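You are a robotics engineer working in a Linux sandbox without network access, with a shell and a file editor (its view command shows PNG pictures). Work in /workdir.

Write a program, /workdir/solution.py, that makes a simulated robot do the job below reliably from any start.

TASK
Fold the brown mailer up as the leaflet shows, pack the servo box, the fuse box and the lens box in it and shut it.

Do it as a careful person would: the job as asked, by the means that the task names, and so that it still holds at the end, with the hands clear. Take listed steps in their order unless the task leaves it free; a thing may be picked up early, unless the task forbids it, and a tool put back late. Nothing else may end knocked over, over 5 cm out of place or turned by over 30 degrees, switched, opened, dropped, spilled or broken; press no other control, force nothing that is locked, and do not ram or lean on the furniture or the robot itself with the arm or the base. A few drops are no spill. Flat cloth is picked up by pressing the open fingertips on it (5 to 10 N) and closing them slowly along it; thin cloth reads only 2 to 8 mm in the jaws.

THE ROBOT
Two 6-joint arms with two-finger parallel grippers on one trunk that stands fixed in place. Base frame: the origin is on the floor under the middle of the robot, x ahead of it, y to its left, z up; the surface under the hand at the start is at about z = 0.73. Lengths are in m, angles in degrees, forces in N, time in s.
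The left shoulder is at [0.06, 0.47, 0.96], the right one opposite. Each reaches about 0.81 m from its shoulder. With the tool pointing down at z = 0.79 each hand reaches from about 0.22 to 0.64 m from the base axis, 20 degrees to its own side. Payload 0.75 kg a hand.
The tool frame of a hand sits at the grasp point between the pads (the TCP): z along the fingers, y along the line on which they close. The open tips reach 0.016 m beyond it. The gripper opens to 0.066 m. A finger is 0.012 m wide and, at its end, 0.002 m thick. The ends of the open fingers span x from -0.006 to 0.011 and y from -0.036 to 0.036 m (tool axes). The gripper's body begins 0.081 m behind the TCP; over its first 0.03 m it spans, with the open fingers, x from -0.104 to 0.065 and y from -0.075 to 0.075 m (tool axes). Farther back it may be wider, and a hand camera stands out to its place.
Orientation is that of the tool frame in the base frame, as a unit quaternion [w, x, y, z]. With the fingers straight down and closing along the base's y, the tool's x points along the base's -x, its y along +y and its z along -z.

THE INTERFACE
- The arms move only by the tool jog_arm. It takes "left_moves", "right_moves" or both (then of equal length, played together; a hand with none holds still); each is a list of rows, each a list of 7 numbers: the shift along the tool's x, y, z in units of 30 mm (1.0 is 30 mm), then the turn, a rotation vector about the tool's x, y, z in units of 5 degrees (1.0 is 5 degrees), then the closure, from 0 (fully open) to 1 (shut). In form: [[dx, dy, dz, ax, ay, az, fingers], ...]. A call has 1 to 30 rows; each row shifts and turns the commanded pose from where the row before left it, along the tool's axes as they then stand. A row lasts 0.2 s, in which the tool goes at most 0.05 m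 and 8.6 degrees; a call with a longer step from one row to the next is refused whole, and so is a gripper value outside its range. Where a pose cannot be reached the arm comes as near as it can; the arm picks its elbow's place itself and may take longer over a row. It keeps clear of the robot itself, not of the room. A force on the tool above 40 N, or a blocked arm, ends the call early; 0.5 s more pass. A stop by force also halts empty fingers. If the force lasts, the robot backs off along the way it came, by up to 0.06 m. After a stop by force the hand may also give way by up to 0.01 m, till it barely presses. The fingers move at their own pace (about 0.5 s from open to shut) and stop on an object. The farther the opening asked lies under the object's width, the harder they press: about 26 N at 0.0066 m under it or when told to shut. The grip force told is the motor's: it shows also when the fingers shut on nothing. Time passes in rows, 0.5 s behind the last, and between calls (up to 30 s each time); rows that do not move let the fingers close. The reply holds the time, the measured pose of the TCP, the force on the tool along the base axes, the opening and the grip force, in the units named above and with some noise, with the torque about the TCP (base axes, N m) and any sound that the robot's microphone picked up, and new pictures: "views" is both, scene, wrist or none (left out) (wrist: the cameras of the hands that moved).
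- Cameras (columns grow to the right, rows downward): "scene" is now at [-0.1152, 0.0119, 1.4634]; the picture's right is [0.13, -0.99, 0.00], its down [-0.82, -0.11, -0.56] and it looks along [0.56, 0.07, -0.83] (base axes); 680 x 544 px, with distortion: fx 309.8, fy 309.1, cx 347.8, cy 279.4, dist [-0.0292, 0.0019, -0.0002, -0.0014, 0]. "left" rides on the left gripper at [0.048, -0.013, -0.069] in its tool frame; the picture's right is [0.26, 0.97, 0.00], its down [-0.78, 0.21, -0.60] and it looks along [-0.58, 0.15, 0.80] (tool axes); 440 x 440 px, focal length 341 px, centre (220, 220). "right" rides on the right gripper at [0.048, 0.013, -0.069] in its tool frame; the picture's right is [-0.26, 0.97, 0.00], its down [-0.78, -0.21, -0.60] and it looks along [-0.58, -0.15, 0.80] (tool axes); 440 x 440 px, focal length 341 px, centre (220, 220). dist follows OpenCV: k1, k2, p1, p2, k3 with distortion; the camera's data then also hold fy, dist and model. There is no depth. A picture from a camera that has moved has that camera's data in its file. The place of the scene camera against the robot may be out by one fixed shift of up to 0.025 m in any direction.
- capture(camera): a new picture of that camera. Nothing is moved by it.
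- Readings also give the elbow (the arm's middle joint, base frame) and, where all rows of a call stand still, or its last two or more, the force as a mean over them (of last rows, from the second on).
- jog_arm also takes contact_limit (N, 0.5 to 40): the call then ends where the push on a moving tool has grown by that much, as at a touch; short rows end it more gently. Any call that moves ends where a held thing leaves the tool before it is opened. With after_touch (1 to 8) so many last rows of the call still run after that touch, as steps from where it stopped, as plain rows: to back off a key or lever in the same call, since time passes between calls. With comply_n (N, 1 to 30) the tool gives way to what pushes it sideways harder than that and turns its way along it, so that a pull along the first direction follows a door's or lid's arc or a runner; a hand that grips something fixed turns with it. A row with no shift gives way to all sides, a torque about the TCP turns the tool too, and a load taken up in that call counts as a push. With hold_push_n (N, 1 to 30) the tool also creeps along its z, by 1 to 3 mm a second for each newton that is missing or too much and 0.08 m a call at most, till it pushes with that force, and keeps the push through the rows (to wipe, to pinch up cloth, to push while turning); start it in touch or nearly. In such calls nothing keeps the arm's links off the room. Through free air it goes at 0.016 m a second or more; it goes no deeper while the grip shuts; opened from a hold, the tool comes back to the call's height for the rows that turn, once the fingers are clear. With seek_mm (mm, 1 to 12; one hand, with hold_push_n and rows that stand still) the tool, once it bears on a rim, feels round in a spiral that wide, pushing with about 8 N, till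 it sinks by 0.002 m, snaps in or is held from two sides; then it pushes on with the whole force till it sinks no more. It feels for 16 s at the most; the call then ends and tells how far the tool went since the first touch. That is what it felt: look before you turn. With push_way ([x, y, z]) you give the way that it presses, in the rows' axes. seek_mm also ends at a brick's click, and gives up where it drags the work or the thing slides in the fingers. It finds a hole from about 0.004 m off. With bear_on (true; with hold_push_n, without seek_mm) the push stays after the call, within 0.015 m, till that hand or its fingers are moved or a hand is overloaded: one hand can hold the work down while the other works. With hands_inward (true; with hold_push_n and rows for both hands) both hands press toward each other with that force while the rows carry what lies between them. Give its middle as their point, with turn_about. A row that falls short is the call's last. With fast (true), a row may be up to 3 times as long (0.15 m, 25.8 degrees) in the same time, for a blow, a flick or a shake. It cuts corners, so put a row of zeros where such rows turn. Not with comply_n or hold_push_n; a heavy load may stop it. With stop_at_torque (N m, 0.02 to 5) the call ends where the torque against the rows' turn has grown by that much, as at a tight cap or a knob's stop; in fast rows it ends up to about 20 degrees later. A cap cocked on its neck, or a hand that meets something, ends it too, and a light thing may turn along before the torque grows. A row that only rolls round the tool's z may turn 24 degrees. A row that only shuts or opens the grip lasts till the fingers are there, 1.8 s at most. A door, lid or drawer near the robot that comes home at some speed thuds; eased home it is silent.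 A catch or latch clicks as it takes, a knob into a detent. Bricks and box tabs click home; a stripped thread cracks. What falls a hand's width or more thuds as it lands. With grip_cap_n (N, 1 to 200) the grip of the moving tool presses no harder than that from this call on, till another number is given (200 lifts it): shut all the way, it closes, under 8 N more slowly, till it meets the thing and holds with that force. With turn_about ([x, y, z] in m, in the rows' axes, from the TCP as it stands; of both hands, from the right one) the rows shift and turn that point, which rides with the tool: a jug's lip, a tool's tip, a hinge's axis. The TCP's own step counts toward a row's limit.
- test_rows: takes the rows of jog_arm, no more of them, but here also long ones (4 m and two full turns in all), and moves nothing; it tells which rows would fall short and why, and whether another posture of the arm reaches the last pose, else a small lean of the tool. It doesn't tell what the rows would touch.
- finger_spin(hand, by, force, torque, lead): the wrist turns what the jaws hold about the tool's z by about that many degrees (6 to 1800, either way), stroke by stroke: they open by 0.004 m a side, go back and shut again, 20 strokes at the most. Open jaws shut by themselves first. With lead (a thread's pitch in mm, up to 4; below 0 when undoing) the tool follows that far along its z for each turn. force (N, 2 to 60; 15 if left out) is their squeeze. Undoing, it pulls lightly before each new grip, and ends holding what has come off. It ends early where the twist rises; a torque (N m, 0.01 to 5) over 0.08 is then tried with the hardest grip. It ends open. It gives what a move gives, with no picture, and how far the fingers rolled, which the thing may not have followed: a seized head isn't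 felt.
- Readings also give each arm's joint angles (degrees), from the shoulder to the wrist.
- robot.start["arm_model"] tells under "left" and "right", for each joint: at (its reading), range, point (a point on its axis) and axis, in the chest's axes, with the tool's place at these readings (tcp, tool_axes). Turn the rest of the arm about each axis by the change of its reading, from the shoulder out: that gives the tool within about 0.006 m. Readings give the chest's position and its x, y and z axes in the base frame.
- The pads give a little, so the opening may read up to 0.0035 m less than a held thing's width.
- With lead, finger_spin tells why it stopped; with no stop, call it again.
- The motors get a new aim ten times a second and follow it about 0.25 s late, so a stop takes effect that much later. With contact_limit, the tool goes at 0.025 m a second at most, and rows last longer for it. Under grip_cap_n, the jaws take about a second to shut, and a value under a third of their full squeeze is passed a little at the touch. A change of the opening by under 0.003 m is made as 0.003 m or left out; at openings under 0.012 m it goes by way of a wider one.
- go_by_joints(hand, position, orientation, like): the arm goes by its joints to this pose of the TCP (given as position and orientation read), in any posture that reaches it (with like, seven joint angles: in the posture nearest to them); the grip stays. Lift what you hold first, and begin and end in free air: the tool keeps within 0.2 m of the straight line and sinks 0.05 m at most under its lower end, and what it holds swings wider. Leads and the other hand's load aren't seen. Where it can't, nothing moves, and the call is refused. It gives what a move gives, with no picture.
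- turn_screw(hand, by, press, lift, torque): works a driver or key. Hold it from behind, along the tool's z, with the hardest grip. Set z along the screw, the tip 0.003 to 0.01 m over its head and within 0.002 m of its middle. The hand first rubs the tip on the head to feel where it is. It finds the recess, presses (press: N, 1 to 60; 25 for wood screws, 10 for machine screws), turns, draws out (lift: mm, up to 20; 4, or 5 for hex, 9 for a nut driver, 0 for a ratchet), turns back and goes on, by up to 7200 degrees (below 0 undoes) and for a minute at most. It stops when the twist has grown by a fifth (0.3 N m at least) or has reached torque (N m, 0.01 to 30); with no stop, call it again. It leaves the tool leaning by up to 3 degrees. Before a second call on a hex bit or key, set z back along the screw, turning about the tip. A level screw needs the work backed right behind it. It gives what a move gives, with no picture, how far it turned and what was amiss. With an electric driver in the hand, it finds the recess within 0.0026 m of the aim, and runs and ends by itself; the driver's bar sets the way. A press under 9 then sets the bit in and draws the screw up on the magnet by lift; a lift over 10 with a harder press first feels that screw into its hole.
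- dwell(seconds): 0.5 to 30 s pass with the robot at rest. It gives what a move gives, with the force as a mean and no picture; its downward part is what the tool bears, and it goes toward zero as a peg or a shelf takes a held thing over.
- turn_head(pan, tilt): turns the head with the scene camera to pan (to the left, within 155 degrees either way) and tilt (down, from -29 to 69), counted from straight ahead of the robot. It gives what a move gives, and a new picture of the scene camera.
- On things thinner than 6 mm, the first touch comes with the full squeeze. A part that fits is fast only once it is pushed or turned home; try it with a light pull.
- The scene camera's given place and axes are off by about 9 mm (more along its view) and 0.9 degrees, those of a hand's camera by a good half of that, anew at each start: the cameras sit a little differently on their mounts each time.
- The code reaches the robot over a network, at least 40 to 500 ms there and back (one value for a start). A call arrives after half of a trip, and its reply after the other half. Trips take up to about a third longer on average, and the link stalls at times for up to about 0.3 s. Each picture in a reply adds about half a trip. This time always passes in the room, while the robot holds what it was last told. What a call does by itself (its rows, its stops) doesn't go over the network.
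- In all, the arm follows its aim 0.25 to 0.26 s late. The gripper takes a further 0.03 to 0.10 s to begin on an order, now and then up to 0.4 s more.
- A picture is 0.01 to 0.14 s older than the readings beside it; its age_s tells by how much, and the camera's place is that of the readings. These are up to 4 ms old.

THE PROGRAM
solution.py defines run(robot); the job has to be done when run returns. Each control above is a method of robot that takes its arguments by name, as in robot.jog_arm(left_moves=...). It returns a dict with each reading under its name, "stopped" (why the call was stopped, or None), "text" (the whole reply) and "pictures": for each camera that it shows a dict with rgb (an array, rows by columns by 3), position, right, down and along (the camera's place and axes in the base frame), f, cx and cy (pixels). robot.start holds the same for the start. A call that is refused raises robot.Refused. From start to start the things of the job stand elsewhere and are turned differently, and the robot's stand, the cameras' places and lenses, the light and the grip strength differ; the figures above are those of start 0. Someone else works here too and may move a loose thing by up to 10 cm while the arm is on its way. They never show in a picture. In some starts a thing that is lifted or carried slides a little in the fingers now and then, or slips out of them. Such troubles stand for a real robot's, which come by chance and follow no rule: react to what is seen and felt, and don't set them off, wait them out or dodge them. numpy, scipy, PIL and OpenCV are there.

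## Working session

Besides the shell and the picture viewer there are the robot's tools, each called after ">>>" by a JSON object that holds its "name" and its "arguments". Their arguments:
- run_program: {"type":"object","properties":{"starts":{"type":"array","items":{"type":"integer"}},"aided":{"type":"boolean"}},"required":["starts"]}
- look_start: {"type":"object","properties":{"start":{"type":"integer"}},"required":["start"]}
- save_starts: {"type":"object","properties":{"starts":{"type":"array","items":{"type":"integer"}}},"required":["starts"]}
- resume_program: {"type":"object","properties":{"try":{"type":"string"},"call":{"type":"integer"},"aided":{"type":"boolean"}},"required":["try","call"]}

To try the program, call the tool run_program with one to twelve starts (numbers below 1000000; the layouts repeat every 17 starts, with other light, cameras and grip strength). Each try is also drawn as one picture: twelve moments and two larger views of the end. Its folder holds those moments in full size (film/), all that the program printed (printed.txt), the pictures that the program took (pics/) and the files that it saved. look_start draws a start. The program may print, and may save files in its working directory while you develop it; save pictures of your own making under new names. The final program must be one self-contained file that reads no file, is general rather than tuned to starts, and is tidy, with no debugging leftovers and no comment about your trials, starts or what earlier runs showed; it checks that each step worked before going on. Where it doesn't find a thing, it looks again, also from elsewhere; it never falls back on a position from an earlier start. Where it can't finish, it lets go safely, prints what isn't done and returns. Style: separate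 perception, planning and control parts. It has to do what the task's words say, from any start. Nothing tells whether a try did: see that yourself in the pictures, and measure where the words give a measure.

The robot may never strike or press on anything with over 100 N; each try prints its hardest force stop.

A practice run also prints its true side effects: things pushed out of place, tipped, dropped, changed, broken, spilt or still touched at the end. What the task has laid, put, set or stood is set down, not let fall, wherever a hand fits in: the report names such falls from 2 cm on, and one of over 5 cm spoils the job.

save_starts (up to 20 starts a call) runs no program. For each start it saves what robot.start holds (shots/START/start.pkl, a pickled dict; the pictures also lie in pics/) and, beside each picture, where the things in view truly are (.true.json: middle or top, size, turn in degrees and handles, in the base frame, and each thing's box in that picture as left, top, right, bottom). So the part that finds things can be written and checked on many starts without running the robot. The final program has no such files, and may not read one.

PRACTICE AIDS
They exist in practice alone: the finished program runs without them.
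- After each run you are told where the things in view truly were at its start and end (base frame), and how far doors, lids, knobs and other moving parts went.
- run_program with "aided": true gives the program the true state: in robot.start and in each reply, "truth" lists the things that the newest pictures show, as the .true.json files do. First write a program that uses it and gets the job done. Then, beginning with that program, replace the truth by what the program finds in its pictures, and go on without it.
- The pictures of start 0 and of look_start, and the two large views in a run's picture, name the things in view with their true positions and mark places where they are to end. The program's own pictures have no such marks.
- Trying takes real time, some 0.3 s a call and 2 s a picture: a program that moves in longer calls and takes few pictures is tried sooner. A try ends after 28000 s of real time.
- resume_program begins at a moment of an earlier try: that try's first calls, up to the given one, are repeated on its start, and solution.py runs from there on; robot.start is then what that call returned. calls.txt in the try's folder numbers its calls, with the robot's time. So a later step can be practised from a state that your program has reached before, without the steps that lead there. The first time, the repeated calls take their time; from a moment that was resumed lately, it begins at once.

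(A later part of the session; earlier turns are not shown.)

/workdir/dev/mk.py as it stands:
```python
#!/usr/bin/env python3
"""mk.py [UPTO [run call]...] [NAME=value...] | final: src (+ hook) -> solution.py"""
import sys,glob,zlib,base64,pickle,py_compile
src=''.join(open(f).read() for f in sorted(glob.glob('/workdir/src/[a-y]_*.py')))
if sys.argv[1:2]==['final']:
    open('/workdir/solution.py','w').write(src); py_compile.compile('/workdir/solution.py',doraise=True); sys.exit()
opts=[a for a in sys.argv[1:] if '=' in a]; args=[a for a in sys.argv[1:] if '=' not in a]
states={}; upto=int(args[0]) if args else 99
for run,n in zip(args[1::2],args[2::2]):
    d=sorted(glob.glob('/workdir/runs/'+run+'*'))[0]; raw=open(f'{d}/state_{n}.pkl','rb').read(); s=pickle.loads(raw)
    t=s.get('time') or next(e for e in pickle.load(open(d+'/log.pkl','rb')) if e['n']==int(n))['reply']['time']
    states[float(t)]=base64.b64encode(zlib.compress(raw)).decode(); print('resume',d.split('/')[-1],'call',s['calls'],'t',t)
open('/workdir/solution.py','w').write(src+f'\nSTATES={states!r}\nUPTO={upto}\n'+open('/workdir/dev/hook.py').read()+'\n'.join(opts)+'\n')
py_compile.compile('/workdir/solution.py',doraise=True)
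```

```bash
cd /workdir; sed -n 1,300p src/n_job.py
```

```text
# ----------------------------------------------------------------------------
# The job, step by step
# ----------------------------------------------------------------------------

class Job(Boxes):
    vain_nips = 0  # how many nips in a row have slipped off; the next one bears down harder for each

    @property
    def lead(self):
        return lead_hand(self.bay)

    @property
    def helper(self):
        return OTHER[self.lead]

    def steps(self):
        return [("find the mailer and calibrate the arms", self.get_bearings),
                ("lay the blank out within reach", self.lay_out),
                ("lift the edges of the side walls", self.lift_side_edges),
                ("raise the back wall", self.raise_back),
                ("raise the front wall", self.raise_front),
                ("turn the ears in", self.turn_ears),
                ("fold and lock one side wall", self.fold_first_side),
                ("fold and lock the other side wall", self.fold_second_side),
                ("pack the boxes", self.pack_boxes),
                ("bend the tuck and the wings", self.bend_flaps),
                ("shut the lid", self.shut_lid)]

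    def reach_fold(self, hinge, least, act, tries=3):
        self.ensure(f"fold the {hinge} part", lambda: self.belief.knows(hinge) and self.belief.fold(hinge) >= least, act, tries)

    def get_bearings(self):
        for hand in SIDE:
            self.rig.jump(hand, home(hand))
        for head in (None, (0, 56), (12, 62), (-12, 50)):
            if head:
                self.rig.call("turn_head", pan=head[0], tilt=head[1])
            view = self.view("scene")
            fit = search_mailer(self.belief, view)
            self.bay = survey_bay(fit.belief, view) if trusted(fit) and fit.score > 40 else None
            if self.bay:
                break
        else:
            raise Failure("the mailer and its bay are not to be seen")
        self.belief.adopt(fit.belief)
        self.ensure("calibrate the arms", lambda: all(self.belief.spread(ZEROS[hand])[3:].max() < 0.012 for hand in SIDE),
                    lambda: self.calibrate(CALIBRATION_VIEWS))
        self.bay = survey_bay(self.belief, self.view("scene")) or self.bay

    def calibrate(self, views):
        """Learns the arms' and cameras' errors by looking at the flat blank in many attitudes."""
        for hand in SIDE:
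            for *angles, (u, v), distance in views:
                pose = vantage_near(self.obstacles(hand), self.belief.point(u, SIDE[hand] * v, 0), distance, *angles)
                if pose is not None:
                    with contextlib.suppress(NoWay):
                        self.travel(hand, pose, hold=2)
                        self.look(hand, slip=0)
                        self.belief.adopt(fit_fingers(self.belief, self.last_views[hand]))
            self.go_home(hand)

    def lay_out(self):
        flat, upright = work_places(self.bay)

        def make_room():
            self.make_room(swept_room(self.belief, flat) + work_room(self.bay, flat, FLAT_WORK_ROOM),
                           work_room(self.bay, upright, UPRIGHT_WORK_ROOM))

        def tow():
            make_room()
            self.tow(flat)

        self.ensure("tow the blank", lambda: lies_at(self.belief, flat, 8 * MM, 3), tow, tries=5)
        self.calibrate(WORKING_VIEWS)
        self.belief.end_calibration()
        make_room()

    def nip(self, hand, nip):
        """Spans a low panel with the jaws and rolls the hand over the inner finger, which creases the panel up."""
        rig = self.rig

        def pose(roll, opening=FULL_OPENING):
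            return shifted(nip_pose(self.belief, nip, roll, opening), aside)

        def pinching(rolls):
            return [pose(roll, rig.opening(hand))._replace(grip=1.0) for roll in rolls]

        self.approach(hand, lambda: shifted(nip_pose(self.belief, nip, NIP_LEVEL), 8 * MM * Z), back=0.04)
        hinge, before = self.belief.axes @ PANELS[nip.panel].axis, self.belief.fold(nip.panel)
        aside, push = -(rig.lag(hand) @ hinge) * hinge, nip.push + min(3 * self.vain_nips, 8)
        with self.folding({nip.panel: (before + 13, 9)}):
            rig.land(hand, nip_pose(self.belief, nip, NIP_LEVEL))
            rig.press(hand, push, nip.finger)
            level = np.degrees(np.arcsin(unit(rig.tip(hand, -nip.finger) - rig.tip(hand, nip.finger))[2])) - 0.7
            rig.go(hand, pose(NIP_LEVEL, FULL_OPENING - (nip.gap + 3) * MM), hold=1)
            rig.go(hand, *pinching([level]), hold=5, grip_cap_n=nip.squeeze)
            span = rig.opening(hand)
            rig.go(hand, *pinching(np.linspace(level, nip.roll, 7)[1:]), step_angle=8.3, hold=2, grip_cap_n=nip.squeeze)
            if rig.opening(hand) > 0.85 * span:
                rig.exert(hand, -Z * nip.push * 0.7, nip.finger)
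                rig.go(hand, *pinching(nip.roll - vec(7, 15, 22)), grip_cap_n=6)
                off = shifted(pose(nip.roll - 22), 3 * MM * Z)
            else:
                off = shifted(rig.goal(hand), 8 * MM * Z)._replace(grip=grip_for(rig.opening(hand) / MM + 10))
            rig.exert(hand, 0)
            rig.go(hand, off, shifted(pose(8), 0.018 * Z), step_angle=5, **FREE_GRIP)
        self.measure(hand, [nip.panel], least=1)
        self.vain_nips = self.vain_nips + 1 if self.belief.fold(nip.panel) < before + 3 else 0

    def lift_edge(self, hand, part, least):
        def act():
            self.go_home(OTHER[hand])
            self.nip(hand, nip_for(hand, part))

        self.reach_fold(nip_for(hand, part).panel, least, act, tries=5)

    def lift_side_edges(self):
        for hand in (self.helper, self.lead):
            self.lift_edge(hand, "inner", 17)

    def raise_back(self):
        hand, wing = self.lead, self.lead + " wing"

        def by_the_wing():
            self.lift_edge(hand, "wing", 13)
            self.anchor(self.helper)
            with self.folding({"back": (48, 15), "lid": (1, 3), "tuck": (0, 2), wing: (15, 8)}):
                self.swing_back_up(hand)
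            self.measure(hand, ["back", "lid", wing])

        def by_the_tuck():
            self.anchor(self.helper)
            with self.folding({"back": (80, 6), "lid": (1, 3), "tuck": (0, 3)}):
                self.bend(hand, "back", 146, lambda angle: back_push_pose(self.belief, hand, angle), "tuck", 1.25, 20)
            self.measure(hand, ["back", "lid", "tuck"])

        self.reach_fold("back", 30, by_the_wing)
        self.reach_fold("back", 76, by_the_tuck)

    def swing_back_up(self, hand):
        """Slides a finger under a wing, grips it, and swings the lid and the back wall up by it."""
        rig = self.rig

        def hold(back, grip=1.0):
            return wing_hold_pose(self.belief, hand, back, grip)

        self.approach(hand, lambda: scoop_pose(self.belief, hand, 145))
        rig.go(hand, scoop_pose(self.belief, hand, 112), hold(0, 0.0), step=0.006)
        rig.go(hand, *(hold(0, grip) for grip in np.linspace(0.1, 0.9, 9)))
        rig.go(hand, hold(0), hold=3, grip_cap_n=14)
        for angles in (np.linspace(8, 102, 12), np.linspace(92, 60, 4)):
            rig.go(hand, *map(hold, angles), step=0.012)
        rig.grip(hand, 0.6, **FREE_GRIP)
        rig.back_out(hand, 0.05)

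    def put_in_place(self):
        """Brings the mailer to the place where its walls are folded, or at least near it."""
        place = work_places(self.bay)[1]
        move = self.drag if self.lead + " outer" in self.belief.settled else self.tow
        try:
            self.ensure("tow the mailer", lambda: lies_at(self.belief, place, 12 * MM, 4), lambda: move(place))
        except Failure:
            if not lies_at(self.belief, place, 30 * MM, 10):
                raise

    def keep_in_place(self, hand):
        self.put_in_place()
        self.anchor(hand)

    def raise_front(self):
        hand, nip = self.lead, nip_for(self.lead, "front")

        def lift():
            self.keep_in_place(self.helper)
            self.nip(hand, nip_for(hand, "flat front") if self.belief.fold("front") < 7 else nip)

        def curl():
            self.keep_in_place(self.helper)
            with self.folding({"front": (80, 8)}):
                self.curl_front(hand, nip)
            self.retire(hand)
            self.measure(hand, ["front"])

        room = work_room(self.bay, work_places(self.bay)[1], UPRIGHT_WORK_ROOM)
        self.go_home(hand)
        self.make_room(room, room)
        self.reach_fold("front", 17, lift, tries=7)
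        self.reach_fold("front", 62, curl)

    def curl_front(self, hand, nip):
        """Turns the nipped front wall right over with the outer finger, so that it stays up."""
        rig, inward, finger = self.rig, self.belief.axes @ X, TIP - 0.02 * nip.finger * Y

        def pose(angle):
            return curl_pose(self.belief, nip, start, angle)

        start = self.belief.fold("front")
        self.approach(hand, lambda: shifted(pose(start), -6 * MM * inward))
        rig.exert(hand, 3 * inward, at=finger)
        rig.go(hand, pose(start), hold=1)
        angles = [start] + [angle for angle in (43, 64, 90, 111, 139) if angle > start + 4]
        for first, last in zip(angles, angles[1:]):
            force = 4 * inward if last <= 90 else 5 * inner_normal(self.belief, "front", {"front": last})
            rig.exert(hand, force, at=finger)
            rig.go(hand, *map(pose, np.linspace(first, last, 4)[1:]), step=0.005)
        rig.wait(10)
        rig.exert(hand, 0)
        rig.go(hand, *map(pose, (125, 110, 95, 80)), shifted(pose(76), -6 * MM * inward), step=0.008)

    def turn_ear(self, hand, wall, least=80):
        ear = f"{hand} {wall} ear"

        def act():
            if not self.rig.pressing(OTHER[hand]):
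                self.go_home(hand)
                self.keep_in_place(OTHER[hand])
            with self.folding({ear: (88, 8), wall: (66, 5)}):
                self.bend(hand, ear, 150 if wall == "front" else 157, lambda angle: ear_push_pose(self.belief, hand, wall, angle), ear, 2.0, 10)
            self.measure(hand, [ear, wall])

        self.reach_fold(ear, least, act)

    def turn_ears(self):
        for hand, wall in itertools.product((self.lead, self.helper), ("back", "front")):
            self.turn_ear(hand, wall)

    def lies_low(self, hand):
        return self.belief.fold(hand + " outer") < 28

    def fold_first_side(self):
        def lift():
            for hand, wall in itertools.product((self.lead, self.helper), ("back", "front")):
                self.turn_ear(hand, wall, 70)
            self.put_in_place()
            self.bear_on(self.helper, lambda: floor_hold_pose(self.belief, self.helper), 14)
            self.lift_wall(self.lead)

        self.lock_side(self.lead, lift, self.stand_walls)

    def fold_second_side(self):
        def lift():
            self.clamp(self.lead)
            for wall in ("back", "front"):
                self.turn_ear(self.helper, wall, 82)
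            self.put_in_place()
            self.clamp(self.lead)
            self.lift_wall(self.helper)

        self.lock_side(self.helper, lift, self.clamp)

    def lock_side(self, hand, lift, steady):
        """Folds a side wall, while the other hand steadies the mailer, till both its tabs are heard to click home."""
        clicks = self.rig.clicks

        def locked():
            return self.rig.clicks >= clicks + 2

        def act():
            if self.lies_low(hand):
                lift()
            with self.folding({"front": (UPRIGHT, 2), "back": (UPRIGHT, 2)}):
                steady(OTHER[hand])
                self.fold_wall(hand)
                if not locked():
                    raise Failure("the wall's tabs have not caught")

        self.ensure(f"lock the {hand} wall", locked, act, tries=5)
        self.belief.settle(locked_folds(hand))
        self.let_go()

    def stand_walls(self, hand):
        """Holds front and back wall upright, and the mailer down, by bearing on the two ears of a side."""
        rig, walls = self.rig, ("front", "back")
        ears = {ear: (self.belief.fold(ear) - 3, 4) for ear in side_ears(hand)}

        def standing():
            return vec(*map(self.belief.fold, walls))

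        def pose(angles):
            return shifted(ear_span_pose(landed, hand, angles, start), offset)

        self.approach(hand, lambda: shifted(ear_span_pose(self.belief, hand, standing(), standing()), 8 * MM * Z), back=0.01)
        landed, start, offset = self.belief.copy(), standing(), -rig.lag(hand) * (1, 1, 0)
        rig.go(hand, pose(start), step=0.004)
        rig.press(hand, 14)
        asked, change = start, UPRIGHT + vec(3, -1) - start
        for tolerance in (2.5, 2.5, 3, 4):
            with self.folding({**ears, "front": (UPRIGHT, 5), "back": (UPRIGHT, 5)}):
                rig.go(hand, *map(pose, np.linspace(asked, asked + change, 2 + int(np.abs(change).max() / 2))), hold=3)
            self.measure(OTHER[hand], walls, least=1)
            asked, change = asked + change, UPRIGHT - standing()
            if np.abs(change).max() < tolerance:
                return
            if np.abs(change).max() > 15:
                break
        raise Failure("the front and back walls do not stand upright")

    def fold_wall(self, hand):
```

```bash
cd /workdir; sed -n 301,600p src/n_job.py
```

```text
        """Rolls a half-raised side wall over the ears and presses its tabs home; else it springs back."""
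        def start():
            pose, normal = wall_pose(self.belief, hand, rolling_keys(self.belief, hand)[0])
            return shifted(pose, -8 * MM * normal)

        self.approach(hand, start, back=0.04)
        sprung_back = dict(zip(wall_hinges(hand), ((48, 10), (35, 25), (35, 15))))
        with self.folding({**sprung_back, **{ear: (90, 4) for ear in side_ears(hand)}}):
            self.roll_wall(hand, rolling_keys(self.belief, hand))
            self.pinch_wall(hand)
            self.lock_wall(hand)

    def roll_wall(self, hand, keys):
        """Where the finger bears too near the hinge to fold the wall's top, it takes a new hold higher up."""
        rig, outward = self.rig, SIDE[hand] * self.belief.axes @ Y
        first_rise = -np.clip(0.7 * rig.lag(hand)[2], -2 * MM, 5 * MM)
        rig.land(hand, shifted(wall_pose(self.belief, hand, keys[0])[0], first_rise * Z))
        self.push_wall(hand, keys, 0, 1, first_rise, hold=1)
        for rise in first_rise + vec(0, 3, 6) * MM:
            self.push_wall(hand, keys, 1, 3.5, rise, hold=1)
            if rig.lag(hand) @ outward < 7.5 * MM:
                return self.push_wall(hand, keys, 3.5, len(keys) - 1, rise, hold=1)
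            self.push_wall(hand, keys, 3.5, 1, rise)
        raise Failure("the wall's top does not give way")

    def push_wall(self, hand, keys, start, end, rise=0, hold=0):
        """Takes the finger that bears on a side wall between two rows of key values, in the first rows higher by `rise`.

        It pushes square to where the card is at the beginning of each stage, so as not to slip toward the hinge.
        """
        def pose(at):
            pose, normal = wall_pose(self.belief, hand, between_keys(keys, at))
            return shifted(pose, Z * np.interp(at, (3.5, 5), (rise, 0))), normal

        stages = np.linspace(start, end, 1 + int(2 * abs(end - start)))
        for first, last in zip(stages, stages[1:]):
            self.rig.exert(hand, between_keys(keys, last)[-1] * pose(min(first, last))[1], at=TIP + 0.018 * SIDE[hand] * Y)
            self.rig.go(hand, *(pose(at)[0] for at in np.linspace(first, last, 5)[1:]), step=0.008, hold=hold)

    def lift_wall(self, hand):
        def start():
            return wall_pose(self.belief, hand, lifting_keys(self.belief, hand)[0])[0]

        self.approach(hand, lambda: shifted(start(), 0.014 * SIDE[hand] * self.belief.axes @ Y), back=0)
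        keys = lifting_keys(self.belief, hand)
        with self.folding(dict(zip(wall_hinges(hand), ((50, 8), (keys[0, 1] + 2, 4), (keys[0, 2] + 5, 6))))):
            self.rig.go(hand, start(), step=0.008)
            self.push_wall(hand, keys, 0, len(keys) - 1)
        self.retire(hand, 0.04)
        self.measure(hand, wall_hinges(hand), least=1)
        if self.lies_low(hand):
            raise Failure("the wall has not come up")

    def pinch_wall(self, hand):
        """Pinches a rolled wall together, which brings its tabs over their slots."""
        def pinch(opening):
            return wall_pinch_pose(self.belief, hand, opening)

        self.rig.exert(hand, 2 * Z)
        self.rig.go(hand, *map(pinch, (28, 22)), step=0.003)
        self.rig.go(hand, pinch(18)._replace(grip=1.0), hold=1)
        self.rig.go(hand, pinch(9.4)._replace(grip=1.0), step=0.003, hold=3)
        for pull in (3, 6):
            if self.rig.opening(hand) > 10.5 * MM:
                self.rig.exert(hand, pull * (Z + SIDE[hand] * self.belief.axes @ Y))
                self.rig.go(hand, self.rig.goal(hand), hold=5)
        if not 5 * MM < self.rig.opening(hand) < 12 * MM:
            raise Failure("the wall has not rolled over")
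        self.rig.press(hand, 10)

    def lock_wall(self, hand):
        """Presses a pinched wall down, first by letting the jaws slide along its faces and then from the top."""
        rig = self.rig
        for force, hold in ((18, 3), (28, 3), (34, 12), (8, 3)):
            rig.exert(hand, -force * Z)
            rig.go(hand, rig.goal(hand), hold=hold, grip_cap_n=17)
        rig.exert(hand, 0)
        rig.grip(hand, grip_for(30), **FREE_GRIP)
        rig.back_out(hand, 0.07, step=0.015)
        rig.go(hand, over_wall_pose(self.belief, hand, 0, 87.5, 76, 2.5), hold=2)
        rig.land(hand, over_wall_pose(self.belief, hand, 0, 87.5, 64, 2.5))
        rig.press(hand, 22)
        rig.wait(1)
        rig.press(hand, 0)
        rig.shift(hand, 0.015 * Z)

    def clamp(self, hand):
        """Holds the mailer by a locked side wall."""
        if not self.rig.grips(hand):
            self.approach(hand, lambda: over_wall_pose(self.belief, hand, 10, 89.7, 75, 26), back=0.01)
            self.rig.land(hand, over_wall_pose(self.belief, hand, 10, 89.7, 35, 26), step=0.015)
            self.rig.grip(hand, 1.0, hold=4)
            self.rig.press(hand, 8)

    def drag(self, place):
        """Slides the mailer to a place by the side wall that was locked first."""
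        rig, hand = self.rig, self.lead
        self.go_home(self.helper)
        self.clamp(hand)
        rig.press(hand, 0)
        end = carried(rig.goal(hand), self.belief.x[POSE], place)
        self.belief.reset(POSE, place, (6 * MM, 6 * MM, 0.05))
        rig.go(hand, end, step=0.008, step_angle=2, hold=2)
        rig.press(hand, 8)
        self.look(hand)

    def pack(self, name):
        def act():
            plan = best_transfer(self.grasps(name), slot(self.belief, name), self.both_obstacles(without=name), True)
            if plan:
                self.transfer(name, *plan, inside=True)
            else:
                self.park([name], Zones(swept_room(self.belief, self.belief.x[POSE])))

        self.ensure(f"pack the {name} box", lambda: is_packed(self.belief, self.box(name)), act, tries=6)

    def pack_boxes(self):
        self.look(slip=2 * MM)
        self.put_in_place()
        for name in SLOTS:
            self.pack(name)

    def hold_inside(self, hand):
        """Holds the mailer down by the packed box on the hand's side."""
        def pose():
            return inside_hold_pose(self.belief, hand, self.boxes["fuse" if hand == "left" else "servo"])

        if not self.rig.pressing(hand):
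            self.go_home(OTHER[hand])
            self.travel(hand, shifted(pose(), 8 * MM * Z - 0.085 * pose().axes[:, 2]))
            self.rig.go(hand, shifted(pose(), 8 * MM * Z))
            self.rig.land(hand, pose())
            self.rig.press(hand, 15)

    def leave_inside(self, hand):
        if self.rig.pressing(hand):
            self.rig.exert(hand, 0)
            self.rig.shift(hand, 5 * MM * Z)
            self.rig.back_out(hand, 0.085)

    def bend_flaps(self):
        def bend(hand, hinge, rest, move):
            def act():
                self.leave_inside(hand)
                self.hold_inside(OTHER[hand])
                with self.folding({hinge: (rest, 15), "lid": (self.belief.fold("lid"), 3)}):
                    move(hand)
                self.measure(hand, [hinge, "lid"])

            self.reach_fold(hinge, 0.82 * rest, act)

        bend(self.helper, "tuck", 60, self.bend_tuck)
        for hand in (self.helper, self.lead):
            bend(hand, hand + " wing", 103, self.bend_wing)
        self.go_home(self.lead)
        self.leave_inside(self.helper)

    def bend_tuck(self, hand):
        rig = self.rig

        def pose(angle, grip=1.0):
            return tuck_hold_pose(self.belief, hand, angle, grip)

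        self.approach(hand, lambda: pose(self.belief.fold("tuck"), 0.6))
        rig.grip(hand, 1.0, hold=4, grip_cap_n=14)
        rig.go(hand, *map(pose, np.linspace(self.belief.fold("tuck"), 105, 13)), step_angle=5)
        rig.wait(6)
        rig.go(hand, *map(pose, np.linspace(105, 68, 5)), step_angle=5)
        rig.grip(hand, 0.7, **FREE_GRIP)
        rig.back_out(hand, 0.07)

    def bend_wing(self, hand):
        """Folds a wing right over and pinches it to the lid, so that it springs back no farther than square."""
        rig, wing = self.rig, hand + " wing"

        def pose(angle):
            return wing_pose(self.belief, hand, angle)

        def normal(angle):
            return inner_normal(self.belief, wing, {wing: angle})

        self.approach(hand, lambda: shifted(pose(self.belief.fold(wing)), -0.01 * normal(self.belief.fold(wing))), 0.04)
        angles = [self.belief.fold(wing)] + [a for a in (30, 60, 90, 115, 140) if a > self.belief.fold(wing) + 5]
        for first, last in zip(angles, angles[1:]):
            force = 3 * normal(last - 10) * ((0.3, 1, 0) if last > 120 else 1)
            rig.exert(hand, force, at=TIP + 0.025 * SIDE[hand] * Y)
            rig.go(hand, *map(pose, np.linspace(first, last, 5)[1:]), step=0.006)
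        rig.exert(hand, 0)
        rig.go(hand, pose(160), pose(175)._replace(grip=1.0), hold=4, grip_cap_n=9)
        rig.wait(10)
        rig.go(hand, *map(pose, (160, 140, 120, 100, 80)), step=0.008, **FREE_GRIP)
        rig.back_out(hand, 0.04)

    def hold_wall(self, hand):
        self.bear_on(hand, lambda: wall_hold_pose(self.belief, hand), 18, -SIDE[hand])

    def shut_lid(self):
        hand = self.nearest_hand()

        def crease():
            self.hold_wall(OTHER[hand])
            with self.folding({"lid": (49, 10), "tuck": (60, 8)}):
                self.crease_lid(hand)
            self.measure(hand, ["lid", "tuck"])

        def shut():
            self.reach_fold("lid", 35, crease)
            self.hold_wall(OTHER[hand])
            with self.folding({"lid": (88, 12), "tuck": (90, 4), "left wing": (103, 4), "right wing": (103, 4)}):
                self.tuck_in(hand)
            self.go_home(OTHER[hand])
            self.measure(hand, ["lid"])

        self.reach_fold("lid", 86, shut)

    def crease_lid(self, hand):
        """Draws the lid forward by the root of its tuck and holds it there till its crease has set."""
        rig = self.rig

        def pose(lid, tuck):
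            return crease_pose(self.belief, hand, lid, tuck)

        def short_of_tuck():
            return shifted(pose(self.belief.fold("lid"), self.belief.fold("tuck")), -8 * MM * inner_normal(self.belief, "tuck", {}))

        self.approach(hand, short_of_tuck, back=0.02)
        rig.go(hand, pose(self.belief.fold("lid"), self.belief.fold("tuck")), step=0.004)
        angles = [self.belief.fold("lid")] + [a for a in (12, 25, 40, 55, 68, 78) if a > self.belief.fold("lid") + 3]
        for first, last in zip(angles, angles[1:]):
            along, _, across = self.belief.frames({"lid": last})["lid"][0].T
            rig.exert(hand, 2.7 * across - 4 * along)
            rig.go(hand, pose((first + last) / 2, 72), pose(last, 72), step=0.008)
        rig.wait(10)
        rig.exert(hand, 0)
        rig.go(hand, pose(65, 65), pose(52, 60), pose(40, 55), step=0.008)
        self.retire(hand, 0.02)

    def tuck_in(self, hand):
        """Squeezes the tuck under the lid, steers it in behind the front wall, and presses the lid down."""
        rig, s = self.rig, SIDE[hand]

        def angles(at):
            keys = [(self.belief.fold("lid"), self.belief.fold("tuck")), (53, 78), (54, 96), (55, 113), (62, 114), (70, 107)]
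            return between_keys(keys, at)

        def pose(at):
            return straddle_pose(self.belief, hand, *angles(at))

        self.approach(hand, lambda: shifted(pose(0), 8 * MM * Z), back=0.02)
        for at in np.arange(0.5, 5.1, 0.5):
            folds = dict(zip(("lid", "tuck"), angles(at)))
            rig.exert(hand, min(3, 1 + at) * inner_normal(self.belief, "tuck", folds)
                      + np.interp(at, (0, 3, 5), (0, 1, 2.5)) * inner_normal(self.belief, "lid", folds))
            rig.go(hand, pose(at - 0.25), pose(at), step=0.005, step_angle=3)
        rig.exert(hand, -3 * Z, at=TIP + 0.025 * s * Y)
        rig.go(hand, lid_press_pose(self.belief, hand, 71, 46, -24), lid_press_pose(self.belief, hand, 72), step_angle=3)
        rig.go(hand, *(lid_press_pose(self.belief, hand, lid) for lid in (78, 84, 91)), step=0.005)
        rig.press(hand, 6, s)
        rig.wait(10)
        self.retire(hand)


def run(robot):
    job = Job(robot)
    steps = job.steps()
    try:
        while steps:
            steps[0][1]()
            steps.pop(0)
        print("The mailer is folded, packed and shut.")
    except Failure as failure:
        print(f"Stopped: {failure}. Not done: {'; '.join(name for name, _ in steps)}.")
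    with contextlib.suppress(Failure):
        job.let_go()
```

```bash
cd /workdir; python3 dev/mk.py final; wc -l solution.py; grep -n -i -E "truth|open\(|pickle|debug|TODO|start [0-9]|trial " solution.py | head; python3 -m pyflakes solution.py 2>&1 | head; cp solution.py /tmp/final_v1.py
```

```text
2730 solution.py
python3.13: No module named pyflakes
```

>>> {"name": "run_program", "arguments": {"starts": [113,114,115,116,117,118,119,120,121,122,123,124], "aided": false}}

```text
start 113: the program ran to its end; ended at 2338 s after 836 calls; force stops 0; side effects: none; picture: runs/103_start113/film.png
truly, at the start (base frame, m): brown mailer middle [0.3, 0.184, 0.731], turned -114.0 degrees; servo box middle [0.326, -0.127, 0.739], turned -19.0 degrees; brown mailer inside top [0.303, 0.182, 0.733], turned -114.0 degrees; fuse box middle [0.284, 0.432, 0.739], turned -134.0 degrees; lens box middle [0.463, 0.411, 0.739], turned 69.0 degrees; brown mailer right back ear middle [0.33, 0.045, 0.731], turned to 0.0 degrees (shut 90.0, open 0.0); brown mailer right wall top middle [0.236, 0.042, 0.731], turned to 0.0 degrees (shut 90.0, open 0.0); brown mailer right outer wall middle [0.249, 0.072, 0.731], turned to -0.0 degrees (shut 90.0, open 0.0); brown mailer right inner wall middle [0.222, 0.012, 0.731], turned to 0.0 degrees (shut 90.0, open 0.0); brown mailer right lid wing middle [0.413, 0.019, 0.731], turned to 0.0 degrees (shut 90.0, open 0.0); brown mailer back wall middle [0.378, 0.149, 0.731], turned to -0.0 degrees (shut 90.0, open 0.0); brown mailer lid middle [0.455, 0.114, 0.731], turned to -0.0 degrees (shut 90.0, open 0.0); brown mailer front wall middle [0.222, 0.219, 0.731], turned to 0.0 degrees (shut 90.0, open 0.0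); measuring glass middle [0.355, 0.53, 0.763], turned -70.0 degrees; brown mailer tuck flap middle [0.529, 0.081, 0.731], turned to -0.0 degrees (shut 90.0, open 0.0); brown mailer left inner wall middle [0.377, 0.356, 0.731], turned to 0.0 degrees (shut 90.0, open 0.0)
truly, at the end (base frame, m): brown mailer middle [0.417, 0.066, 0.731], turned -95.0 degrees; measuring glass middle [0.355, 0.53, 0.763], turned -70.0 degrees; hopper cover middle [0.25, 0.595, 0.742], turned -90.0 degrees; glass cradle middle [0.46, 0.535, 0.742], turned -90.0 degrees; brown mailer left wall top middle [0.425, 0.156, 0.791], turned to 84.0 degrees (shut 90.0, open 0.0); brown mailer left outer wall middle [0.425, 0.159, 0.761], turned to 89.6 degrees (shut 90.0, open 0.0); brown mailer left inner wall middle [0.425, 0.152, 0.762], turned to 95.3 degrees (shut 90.0, open 0.0); brown mailer left lid wing middle [0.425, 0.143, 0.767], turned to 102.7 degrees (shut 90.0, open 0.0); brown mailer left back ear middle [0.456, 0.153, 0.759], turned to 89.5 degrees (shut 90.0, open 0.0); clamp knob middle [0.23, 0.715, 0.741], turned -90.0 degrees; swing arm middle [0.309, 0.712, 0.741], turned -96.0 degrees; brown mailer front wall middle [0.361, 0.071, 0.761], turned to 89.5 degrees (shut 90.0, open 0.0); brown mailer lid middle [0.418, 0.066, 0.788], turned to 91.5 degrees (shut 90.0, open 0.0); stand base middle [0.44, 0.705, 0.741], turned -90.0 degrees; brown mailer right wall top middle [0.409, -0.024, 0.79], turned to 91.4 degrees (shut 90.0, open 0.0); brown mailer back wall middle [0.473, 0.061, 0.761], turned to 90.9 degrees (shut 90.0, open 0.0)
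truly, parts that move: brown mailer right back ear turns from 90 (shut) to 0 (open) degrees: 0 at the start, -5 to 155.6 on the way, 89.5 at the end; brown mailer right wall top turns from 90 (shut) to 0 (open) degrees: 0 at the start, -1.6 to 98.2 on the way, 91.4 at the end; brown mailer right outer wall turns from 90 (shut) to 0 (open) degrees: -0 at the start, -5.5 to 90.6 on the way, 89.5 at the end; brown mailer right inner wall turns from 90 (shut) to 0 (open) degrees: 0 at the start, 0 to 110.3 on the way, 88 at the end; brown mailer right lid wing turns from 90 (shut) to 0 (open) degrees: 0 at the start, 0 to 172 on the way, 102.6 at the end; brown mailer back wall turns from 90 (shut) to 0 (open) degrees: -0 at the start, -0.1 to 138 on the way, 90.9 at the end; brown mailer lid turns from 90 (shut) to 0 (open) degrees: -0 at the start, -2.2 to 91.5 on the way, 91.5 at the end; brown mailer front wall turns from 90 (shut) to 0 (open) degrees: 0 at the start, 0 to 131.6 on the way, 89.5 at the end
While trying to lock the left wall: a joint of the right arm is at its end.
The mailer is folded, packed and shut.

start 114: the program ran to its end; ended at 1912 s after 782 calls; force stops 0; side effects: none; picture: runs/103_start114/film.png
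truly, at the start (base frame, m): brown mailer middle [0.286, -0.045, 0.731], turned -78.0 degrees; servo box middle [0.477, -0.236, 0.739], turned 81.0 degrees; brown mailer inside top [0.29, -0.045, 0.733], turned -78.0 degrees; fuse box middle [0.238, 0.276, 0.739], turned 42.0 degrees; lens box middle [0.391, 0.171, 0.739], turned -156.0 degrees; brown mailer right outer wall middle [0.311, -0.166, 0.731], turned to -0.0 degrees (shut 90.0, open 0.0); brown mailer right back ear middle [0.392, -0.141, 0.731], turned to 0.0 degrees (shut 90.0, open 0.0); brown mailer right wall top middle [0.317, -0.198, 0.731], turned to 0.0 degrees (shut 90.0, open 0.0); brown mailer left back ear middle [0.346, 0.084, 0.731], turned to 0.0 degrees (shut 90.0, open 0.0); brown mailer left wall top middle [0.255, 0.107, 0.731], turned to 0.0 degrees (shut 90.0, open 0.0); brown mailer left inner wall middle [0.248, 0.139, 0.731], turned to 0.0 degrees (shut 90.0, open 0.0); brown mailer back wall middle [0.37, -0.028, 0.731], turned to -0.0 degrees (shut 90.0, open 0.0); brown mailer left outer wall middle [0.261, 0.075, 0.731], turned to -0.0 degrees (shut 90.0, open 0.0); brown mailer right inner wall middle [0.324, -0.23, 0.731], turned to 0.0 degrees (shut 90.0, open 0.0); brown mailer right front ear middle [0.226, -0.175, 0.731], turned to -0.0 degrees (shut 90.0, open 0.0); brown mailer left lid wing middle [0.433, 0.09, 0.731], turned to 0.0 degrees (shut 90.0, open 0.0)
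truly, at the end (base frame, m): brown mailer middle [0.378, -0.022, 0.731], turned -89.0 degrees; servo box middle [0.385, -0.055, 0.742], turned -177.0 degrees; brown mailer inside top [0.382, -0.022, 0.733], turned -89.0 degrees; fuse box middle [0.405, 0.004, 0.742], turned -91.0 degrees; lens box middle [0.364, 0.002, 0.742], turned -89.0 degrees; measuring glass middle [0.355, 0.38, 0.763], turned -70.0 degrees; hopper cover middle [0.25, 0.445, 0.742], turned -90.0 degrees; clamp knob middle [0.23, 0.565, 0.741], turned -90.0 degrees; swing arm middle [0.309, 0.562, 0.741], turned -96.0 degrees; glass cradle middle [0.46, 0.385, 0.742], turned -90.0 degrees; stand base middle [0.44, 0.555, 0.741], turned -90.0 degrees; brown mailer right wall top middle [0.379, -0.112, 0.791], turned to 84.8 degrees (shut 90.0, open 0.0); brown mailer right outer wall middle [0.379, -0.116, 0.761], turned to 89.5 degrees (shut 90.0, open 0.0); brown mailer right inner wall middle [0.379, -0.109, 0.762], turned to 94.5 degrees (shut 90.0, open 0.0); brown mailer right lid wing middle [0.38, -0.099, 0.767], turned to 102.7 degrees (shut 90.0, open 0.0); brown mailer right back ear middle [0.41, -0.112, 0.759], turned to 89.5 degrees (shut 90.0, open 0.0)
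truly, parts that move: brown mailer right outer wall turns from 90 (shut) to 0 (open) degrees: -0 at the start, -0.2 to 90.7 on the way, 89.5 at the end; brown mailer right back ear turns from 90 (shut) to 0 (open) degrees: 0 at the start, -1.2 to 160.8 on the way, 89.5 at the end; brown mailer right wall top turns from 90 (shut) to 0 (open) degrees: 0 at the start, -2.3 to 97.9 on the way, 84.8 at the end; brown mailer left back ear turns from 90 (shut) to 0 (open) degrees: 0 at the start, -3.9 to 156.4 on the way, 89.5 at the end; brown mailer left wall top turns from 90 (shut) to 0 (open) degrees: 0 at the start, -0.4 to 98.3 on the way, 93.4 at the end; brown mailer left inner wall turns from 90 (shut) to 0 (open) degrees: 0 at the start, 0 to 110.2 on the way, 85.9 at the end; brown mailer back wall turns from 90 (shut) to 0 (open) degrees: -0 at the start, -0.1 to 137.3 on the way, 90.9 at the end; brown mailer left outer wall turns from 90 (shut) to 0 (open) degrees: -0 at the start, -2.6 to 90.6 on the way, 89.5 at the end
The mailer is folded, packed and shut.

start 115: the program ran to its end; ended at 1817 s after 762 calls; force stops 0; side effects: none; picture: runs/103_start115/film.png
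truly, at the start (base frame, m): brown mailer middle [0.256, 0.061, 0.731], turned -86.0 degrees; servo box middle [0.302, -0.264, 0.739], turned -111.0 degrees; brown mailer inside top [0.26, 0.061, 0.733], turned -86.0 degrees; fuse box middle [0.25, 0.341, 0.739], turned 63.0 degrees; lens box middle [0.479, 0.257, 0.739], turned -28.0 degrees; brown mailer right outer wall middle [0.264, -0.062, 0.731], turned to -0.0 degrees (shut 90.0, open 0.0); brown mailer right wall top middle [0.266, -0.095, 0.731], turned to 0.0 degrees (shut 90.0, open 0.0); brown mailer right back ear middle [0.348, -0.048, 0.731], turned to 0.0 degrees (shut 90.0, open 0.0); brown mailer right inner wall middle [0.268, -0.127, 0.731], turned to 0.0 degrees (shut 90.0, open 0.0); brown mailer back wall middle [0.342, 0.066, 0.731], turned to -0.0 degrees (shut 90.0, open 0.0); brown mailer right lid wing middle [0.434, -0.032, 0.731], turned to 0.0 degrees (shut 90.0, open 0.0); measuring glass middle [0.355, 0.38, 0.763], turned -70.0 degrees; brown mailer lid middle [0.426, 0.072, 0.731], turned to -0.0 degrees (shut 90.0, open 0.0); glass cradle middle [0.46, 0.385, 0.742], turned -90.0 degrees; brown mailer left back ear middle [0.334, 0.181, 0.731], turned to 0.0 degrees (shut 90.0, open 0.0); brown mailer left outer wall middle [0.249, 0.184, 0.731], turned to -0.0 degrees (shut 90.0, open 0.0)
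truly, at the end (base frame, m): brown mailer middle [0.379, -0.027, 0.732], turned -91.0 degrees; servo box middle [0.385, -0.058, 0.742], turned 0.0 degrees; brown mailer inside top [0.383, -0.027, 0.733], turned -91.0 degrees; fuse box middle [0.405, -0.002, 0.742], turned -91.0 degrees; lens box middle [0.361, -0.004, 0.742], turned 90.0 degrees; measuring glass middle [0.355, 0.38, 0.763], turned -70.0 degrees; hopper cover middle [0.25, 0.445, 0.742], turned -90.0 degrees; clamp knob middle [0.23, 0.565, 0.741], turned -90.0 degrees; swing arm middle [0.309, 0.562, 0.741], turned -96.0 degrees; glass cradle middle [0.46, 0.385, 0.742], turned -90.0 degrees; stand base middle [0.44, 0.555, 0.741], turned -90.0 degrees; brown mailer right wall top middle [0.377, -0.117, 0.791], turned to 87.8 degrees (shut 90.0, open 0.0); brown mailer right outer wall middle [0.377, -0.12, 0.761], turned to 89.5 degrees (shut 90.0, open 0.0); brown mailer right inner wall middle [0.377, -0.113, 0.762], turned to 91.5 degrees (shut 90.0, open 0.0); brown mailer right lid wing middle [0.378, -0.104, 0.767], turned to 102.7 degrees (shut 90.0, open 0.0); brown mailer right back ear middle [0.409, -0.117, 0.759], turned to 89.5 degrees (shut 90.0, open 0.0)
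truly, parts that move: brown mailer right outer wall turns from 90 (shut) to 0 (open) degrees: -0 at the start, -0.2 to 91.3 on the way, 89.5 at the end; brown mailer right wall top turns from 90 (shut) to 0 (open) degrees: 0 at the start, -0.4 to 98.1 on the way, 87.8 at the end; brown mailer right back ear turns from 90 (shut) to 0 (open) degrees: 0 at the start, -1.3 to 157.1 on the way, 89.5 at the end; brown mailer right inner wall turns from 90 (shut) to 0 (open) degrees: 0 at the start, 0 to 110.1 on the way, 91.5 at the end; brown mailer back wall turns from 90 (shut) to 0 (open) degrees: -0 at the start, -0.1 to 137.6 on the way, 90.9 at the end; brown mailer right lid wing turns from 90 (shut) to 0 (open) degrees: 0 at the start, -22.9 to 172 on the way, 102.7 at the end; brown mailer lid turns from 90 (shut) to 0 (open) degrees: -0 at the start, -1.9 to 91.5 on the way, 91.5 at the end; brown mailer left back ear turns from 90 (shut) to 0 (open) degrees: 0 at the start, -4.4 to 153.2 on the way, 89.5 at the end
The mailer is folded, packed and shut.

start 116: the program ran to its end; ended at 1843 s after 794 calls; force stops 0; side effects: none; picture: runs/103_start116/film.png
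truly, at the start (base frame, m): brown mailer middle [0.32, 0.096, 0.731], turned -120.0 degrees; servo box middle [0.301, -0.168, 0.739], turned -28.0 degrees; brown mailer inside top [0.324, 0.094, 0.733], turned -120.0 degrees; fuse box middle [0.288, 0.327, 0.739], turned 176.0 degrees; lens box middle [0.375, 0.372, 0.739], turned 64.0 degrees; brown mailer right back ear middle [0.335, -0.046, 0.731], turned to 0.0 degrees (shut 90.0, open 0.0); brown mailer back wall middle [0.395, 0.052, 0.731], turned to -0.0 degrees (shut 90.0, open 0.0); brown mailer right outer wall middle [0.258, -0.01, 0.731], turned to -0.0 degrees (shut 90.0, open 0.0); brown mailer right lid wing middle [0.416, -0.08, 0.731], turned to 0.0 degrees (shut 90.0, open 0.0); brown mailer lid middle [0.467, 0.009, 0.731], turned to -0.0 degrees (shut 90.0, open 0.0); brown mailer right wall top middle [0.241, -0.039, 0.731], turned to 0.0 degrees (shut 90.0, open 0.0); brown mailer right inner wall middle [0.225, -0.067, 0.731], turned to 0.0 degrees (shut 90.0, open 0.0); brown mailer front wall middle [0.246, 0.139, 0.731], turned to 0.0 degrees (shut 90.0, open 0.0); brown mailer left back ear middle [0.451, 0.152, 0.731], turned to 0.0 degrees (shut 90.0, open 0.0); measuring glass middle [0.405, 0.48, 0.763], turned -70.0 degrees; brown mailer left lid wing middle [0.52, 0.098, 0.731], turned to 0.0 degrees (shut 90.0, open 0.0)
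truly, at the end (base frame, m): brown mailer middle [0.387, 0.014, 0.731], turned -91.0 degrees; measuring glass middle [0.405, 0.48, 0.763], turned -70.0 degrees; hopper cover middle [0.3, 0.545, 0.742], turned -90.0 degrees; glass cradle middle [0.51, 0.485, 0.742], turned -90.0 degrees; clamp knob middle [0.28, 0.665, 0.741], turned -90.0 degrees; swing arm middle [0.359, 0.662, 0.741], turned -96.0 degrees; brown mailer left wall top middle [0.389, 0.105, 0.791], turned to 86.0 degrees (shut 90.0, open 0.0); brown mailer left outer wall middle [0.389, 0.108, 0.761], turned to 89.5 degrees (shut 90.0, open 0.0); brown mailer right wall top middle [0.384, -0.076, 0.79], turned to 93.5 degrees (shut 90.0, open 0.0); brown mailer left inner wall middle [0.389, 0.101, 0.762], turned to 93.2 degrees (shut 90.0, open 0.0); brown mailer left lid wing middle [0.389, 0.092, 0.767], turned to 102.8 degrees (shut 90.0, open 0.0); brown mailer right outer wall middle [0.384, -0.079, 0.761], turned to 89.6 degrees (shut 90.0, open 0.0); brown mailer right inner wall middle [0.385, -0.072, 0.761], turned to 85.8 degrees (shut 90.0, open 0.0); stand base middle [0.49, 0.655, 0.741], turned -90.0 degrees; brown mailer front wall middle [0.33, 0.016, 0.761], turned to 89.4 degrees (shut 90.0, open 0.0); brown mailer lid middle [0.387, 0.014, 0.788], turned to 91.3 degrees (shut 90.0, open 0.0)
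truly, parts that move: brown mailer right back ear turns from 90 (shut) to 0 (open) degrees: 0 at the start, -3.8 to 157.3 on the way, 89.5 at the end; brown mailer back wall turns from 90 (shut) to 0 (open) degrees: -0 at the start, -0.1 to 137.3 on the way, 91 at the end; brown mailer right outer wall turns from 90 (shut) to 0 (open) degrees: -0 at the start, -2.8 to 90.7 on the way, 89.6 at the end; brown mailer right lid wing turns from 90 (shut) to 0 (open) degrees: 0 at the start, 0 to 172 on the way, 102.7 at the end; brown mailer lid turns from 90 (shut) to 0 (open) degrees: -0 at the start, -2.1 to 91.4 on the way, 91.3 at the end; brown mailer right wall top turns from 90 (shut) to 0 (open) degrees: 0 at the start, -0.8 to 98.2 on the way, 93.5 at the end; brown mailer right inner wall turns from 90 (shut) to 0 (open) degrees: 0 at the start, 0 to 103.5 on the way, 85.8 at the end; brown mailer front wall turns from 90 (shut) to 0 (open) degrees: 0 at the start, 0 to 138.9 on the way, 89.4 at the end
The mailer is folded, packed and shut.

start 117: the program ran to its end; ended at 1826 s after 761 calls; force stops 0; side effects: none; picture: runs/103_start117/film.png
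truly, at the start (base frame, m): brown mailer middle [0.23, 0.191, 0.731], turned -107.0 degrees; servo box middle [0.45, -0.067, 0.739], turned -84.0 degrees; brown mailer inside top [0.234, 0.19, 0.733], turned -107.0 degrees; fuse box middle [0.394, 0.412, 0.739], turned 25.0 degrees; lens box middle [0.439, 0.321, 0.739], turned -70.0 degrees; brown mailer right back ear middle [0.278, 0.057, 0.731], turned to 0.0 degrees (shut 90.0, open 0.0); brown mailer right outer wall middle [0.195, 0.073, 0.731], turned to -0.0 degrees (shut 90.0, open 0.0); brown mailer right lid wing middle [0.364, 0.042, 0.731], turned to 0.0 degrees (shut 90.0, open 0.0); brown mailer right wall top middle [0.185, 0.042, 0.731], turned to 0.0 degrees (shut 90.0, open 0.0); brown mailer right inner wall middle [0.176, 0.011, 0.731], turned to 0.0 degrees (shut 90.0, open 0.0); measuring glass middle [0.305, 0.48, 0.763], turned -70.0 degrees; brown mailer back wall middle [0.313, 0.166, 0.731], turned to -0.0 degrees (shut 90.0, open 0.0); brown mailer lid middle [0.393, 0.142, 0.731], turned to -0.0 degrees (shut 90.0, open 0.0); brown mailer left inner wall middle [0.284, 0.371, 0.731], turned to 0.0 degrees (shut 90.0, open 0.0); glass cradle middle [0.41, 0.485, 0.742], turned -90.0 degrees; brown mailer left wall top middle [0.275, 0.34, 0.731], turned to 0.0 degrees (shut 90.0, open 0.0)
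truly, at the end (base frame, m): measuring glass middle [0.305, 0.48, 0.763], turned -70.0 degrees; glass cradle middle [0.41, 0.485, 0.742], turned -90.0 degrees; swing arm middle [0.259, 0.662, 0.741], turned -96.0 degrees; stand base middle [0.39, 0.655, 0.741], turned -90.0 degrees; brown mailer left wall top middle [0.373, 0.103, 0.791], turned to 87.9 degrees (shut 90.0, open 0.0); brown mailer left outer wall middle [0.373, 0.107, 0.761], turned to 89.5 degrees (shut 90.0, open 0.0); brown mailer right wall top middle [0.369, -0.077, 0.79], turned to 91.9 degrees (shut 90.0, open 0.0); brown mailer left inner wall middle [0.373, 0.1, 0.762], turned to 91.4 degrees (shut 90.0, open 0.0); brown mailer left lid wing middle [0.373, 0.09, 0.767], turned to 102.8 degrees (shut 90.0, open 0.0); brown mailer right outer wall middle [0.369, -0.08, 0.761], turned to 89.5 degrees (shut 90.0, open 0.0); brown mailer right inner wall middle [0.369, -0.073, 0.761], turned to 87.4 degrees (shut 90.0, open 0.0); parcel tape roll middle [0.63, 0.34, 0.754], turned 90.0 degrees; chalk box middle [0.57, -0.182, 0.742], turned -86.0 degrees; bean stand leaflet middle [0.599, 0.655, 0.863], turned -90.0 degrees; brown mailer lid middle [0.371, 0.013, 0.788], turned to 91.4 degrees (shut 90.0, open 0.0); brown mailer front wall middle [0.314, 0.015, 0.761], turned to 89.4 degrees (shut 90.0, open 0.0)
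truly, parts that move: brown mailer right back ear turns from 90 (shut) to 0 (open) degrees: 0 at the start, -1.7 to 155.1 on the way, 89.5 at the end; brown mailer right outer wall turns from 90 (shut) to 0 (open) degrees: -0 at the start, -5.9 to 90.6 on the way, 89.5 at the end; brown mailer right lid wing turns from 90 (shut) to 0 (open) degrees: 0 at the start, 0 to 172 on the way, 102.8 at the end; brown mailer right wall top turns from 90 (shut) to 0 (open) degrees: 0 at the start, -0.8 to 98.4 on the way, 91.9 at the end; brown mailer right inner wall turns from 90 (shut) to 0 (open) degrees: 0 at the start, 0 to 108.1 on the way, 87.4 at the end; brown mailer back wall turns from 90 (shut) to 0 (open) degrees: -0 at the start, -0.1 to 135.7 on the way, 91 at the end; brown mailer lid turns from 90 (shut) to 0 (open) degrees: -0 at the start, -2.4 to 91.5 on the way, 91.4 at the end; brown mailer left inner wall turns from 90 (shut) to 0 (open) degrees: 0 at the start, 0 to 105 on the way, 91.4 at the end
The mailer is folded, packed and shut.

start 118: the program ran to its end; ended at 2118 s after 796 calls; force stops 0; side effects: none; picture: runs/103_start118/film.png
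truly, at the start (base frame, m): brown mailer middle [0.257, 0.007, 0.731], turned -92.0 degrees; servo box middle [0.429, -0.212, 0.739], turned -114.0 degrees; brown mailer inside top [0.261, 0.007, 0.733], turned -92.0 degrees; fuse box middle [0.345, 0.297, 0.739], turned -47.0 degrees; lens box middle [0.426, 0.232, 0.739], turned 159.0 degrees; brown mailer right lid wing middle [0.423, -0.104, 0.731], turned to 0.0 degrees (shut 90.0, open 0.0); brown mailer right back ear middle [0.336, -0.111, 0.731], turned to 0.0 degrees (shut 90.0, open 0.0); brown mailer lid middle [0.427, 0.0, 0.731], turned to -0.0 degrees (shut 90.0, open 0.0); brown mailer back wall middle [0.343, 0.003, 0.731], turned to -0.0 degrees (shut 90.0, open 0.0); brown mailer right outer wall middle [0.251, -0.116, 0.731], turned to -0.0 degrees (shut 90.0, open 0.0); brown mailer right wall top middle [0.25, -0.149, 0.731], turned to 0.0 degrees (shut 90.0, open 0.0); measuring glass middle [0.355, 0.38, 0.763], turned -70.0 degrees; brown mailer left inner wall middle [0.265, 0.195, 0.731], turned to 0.0 degrees (shut 90.0, open 0.0); brown mailer right inner wall middle [0.249, -0.181, 0.731], turned to 0.0 degrees (shut 90.0, open 0.0); brown mailer tuck flap middle [0.508, -0.003, 0.731], turned to -0.0 degrees (shut 90.0, open 0.0); brown mailer left wall top middle [0.263, 0.163, 0.731], turned to 0.0 degrees (shut 90.0, open 0.0)
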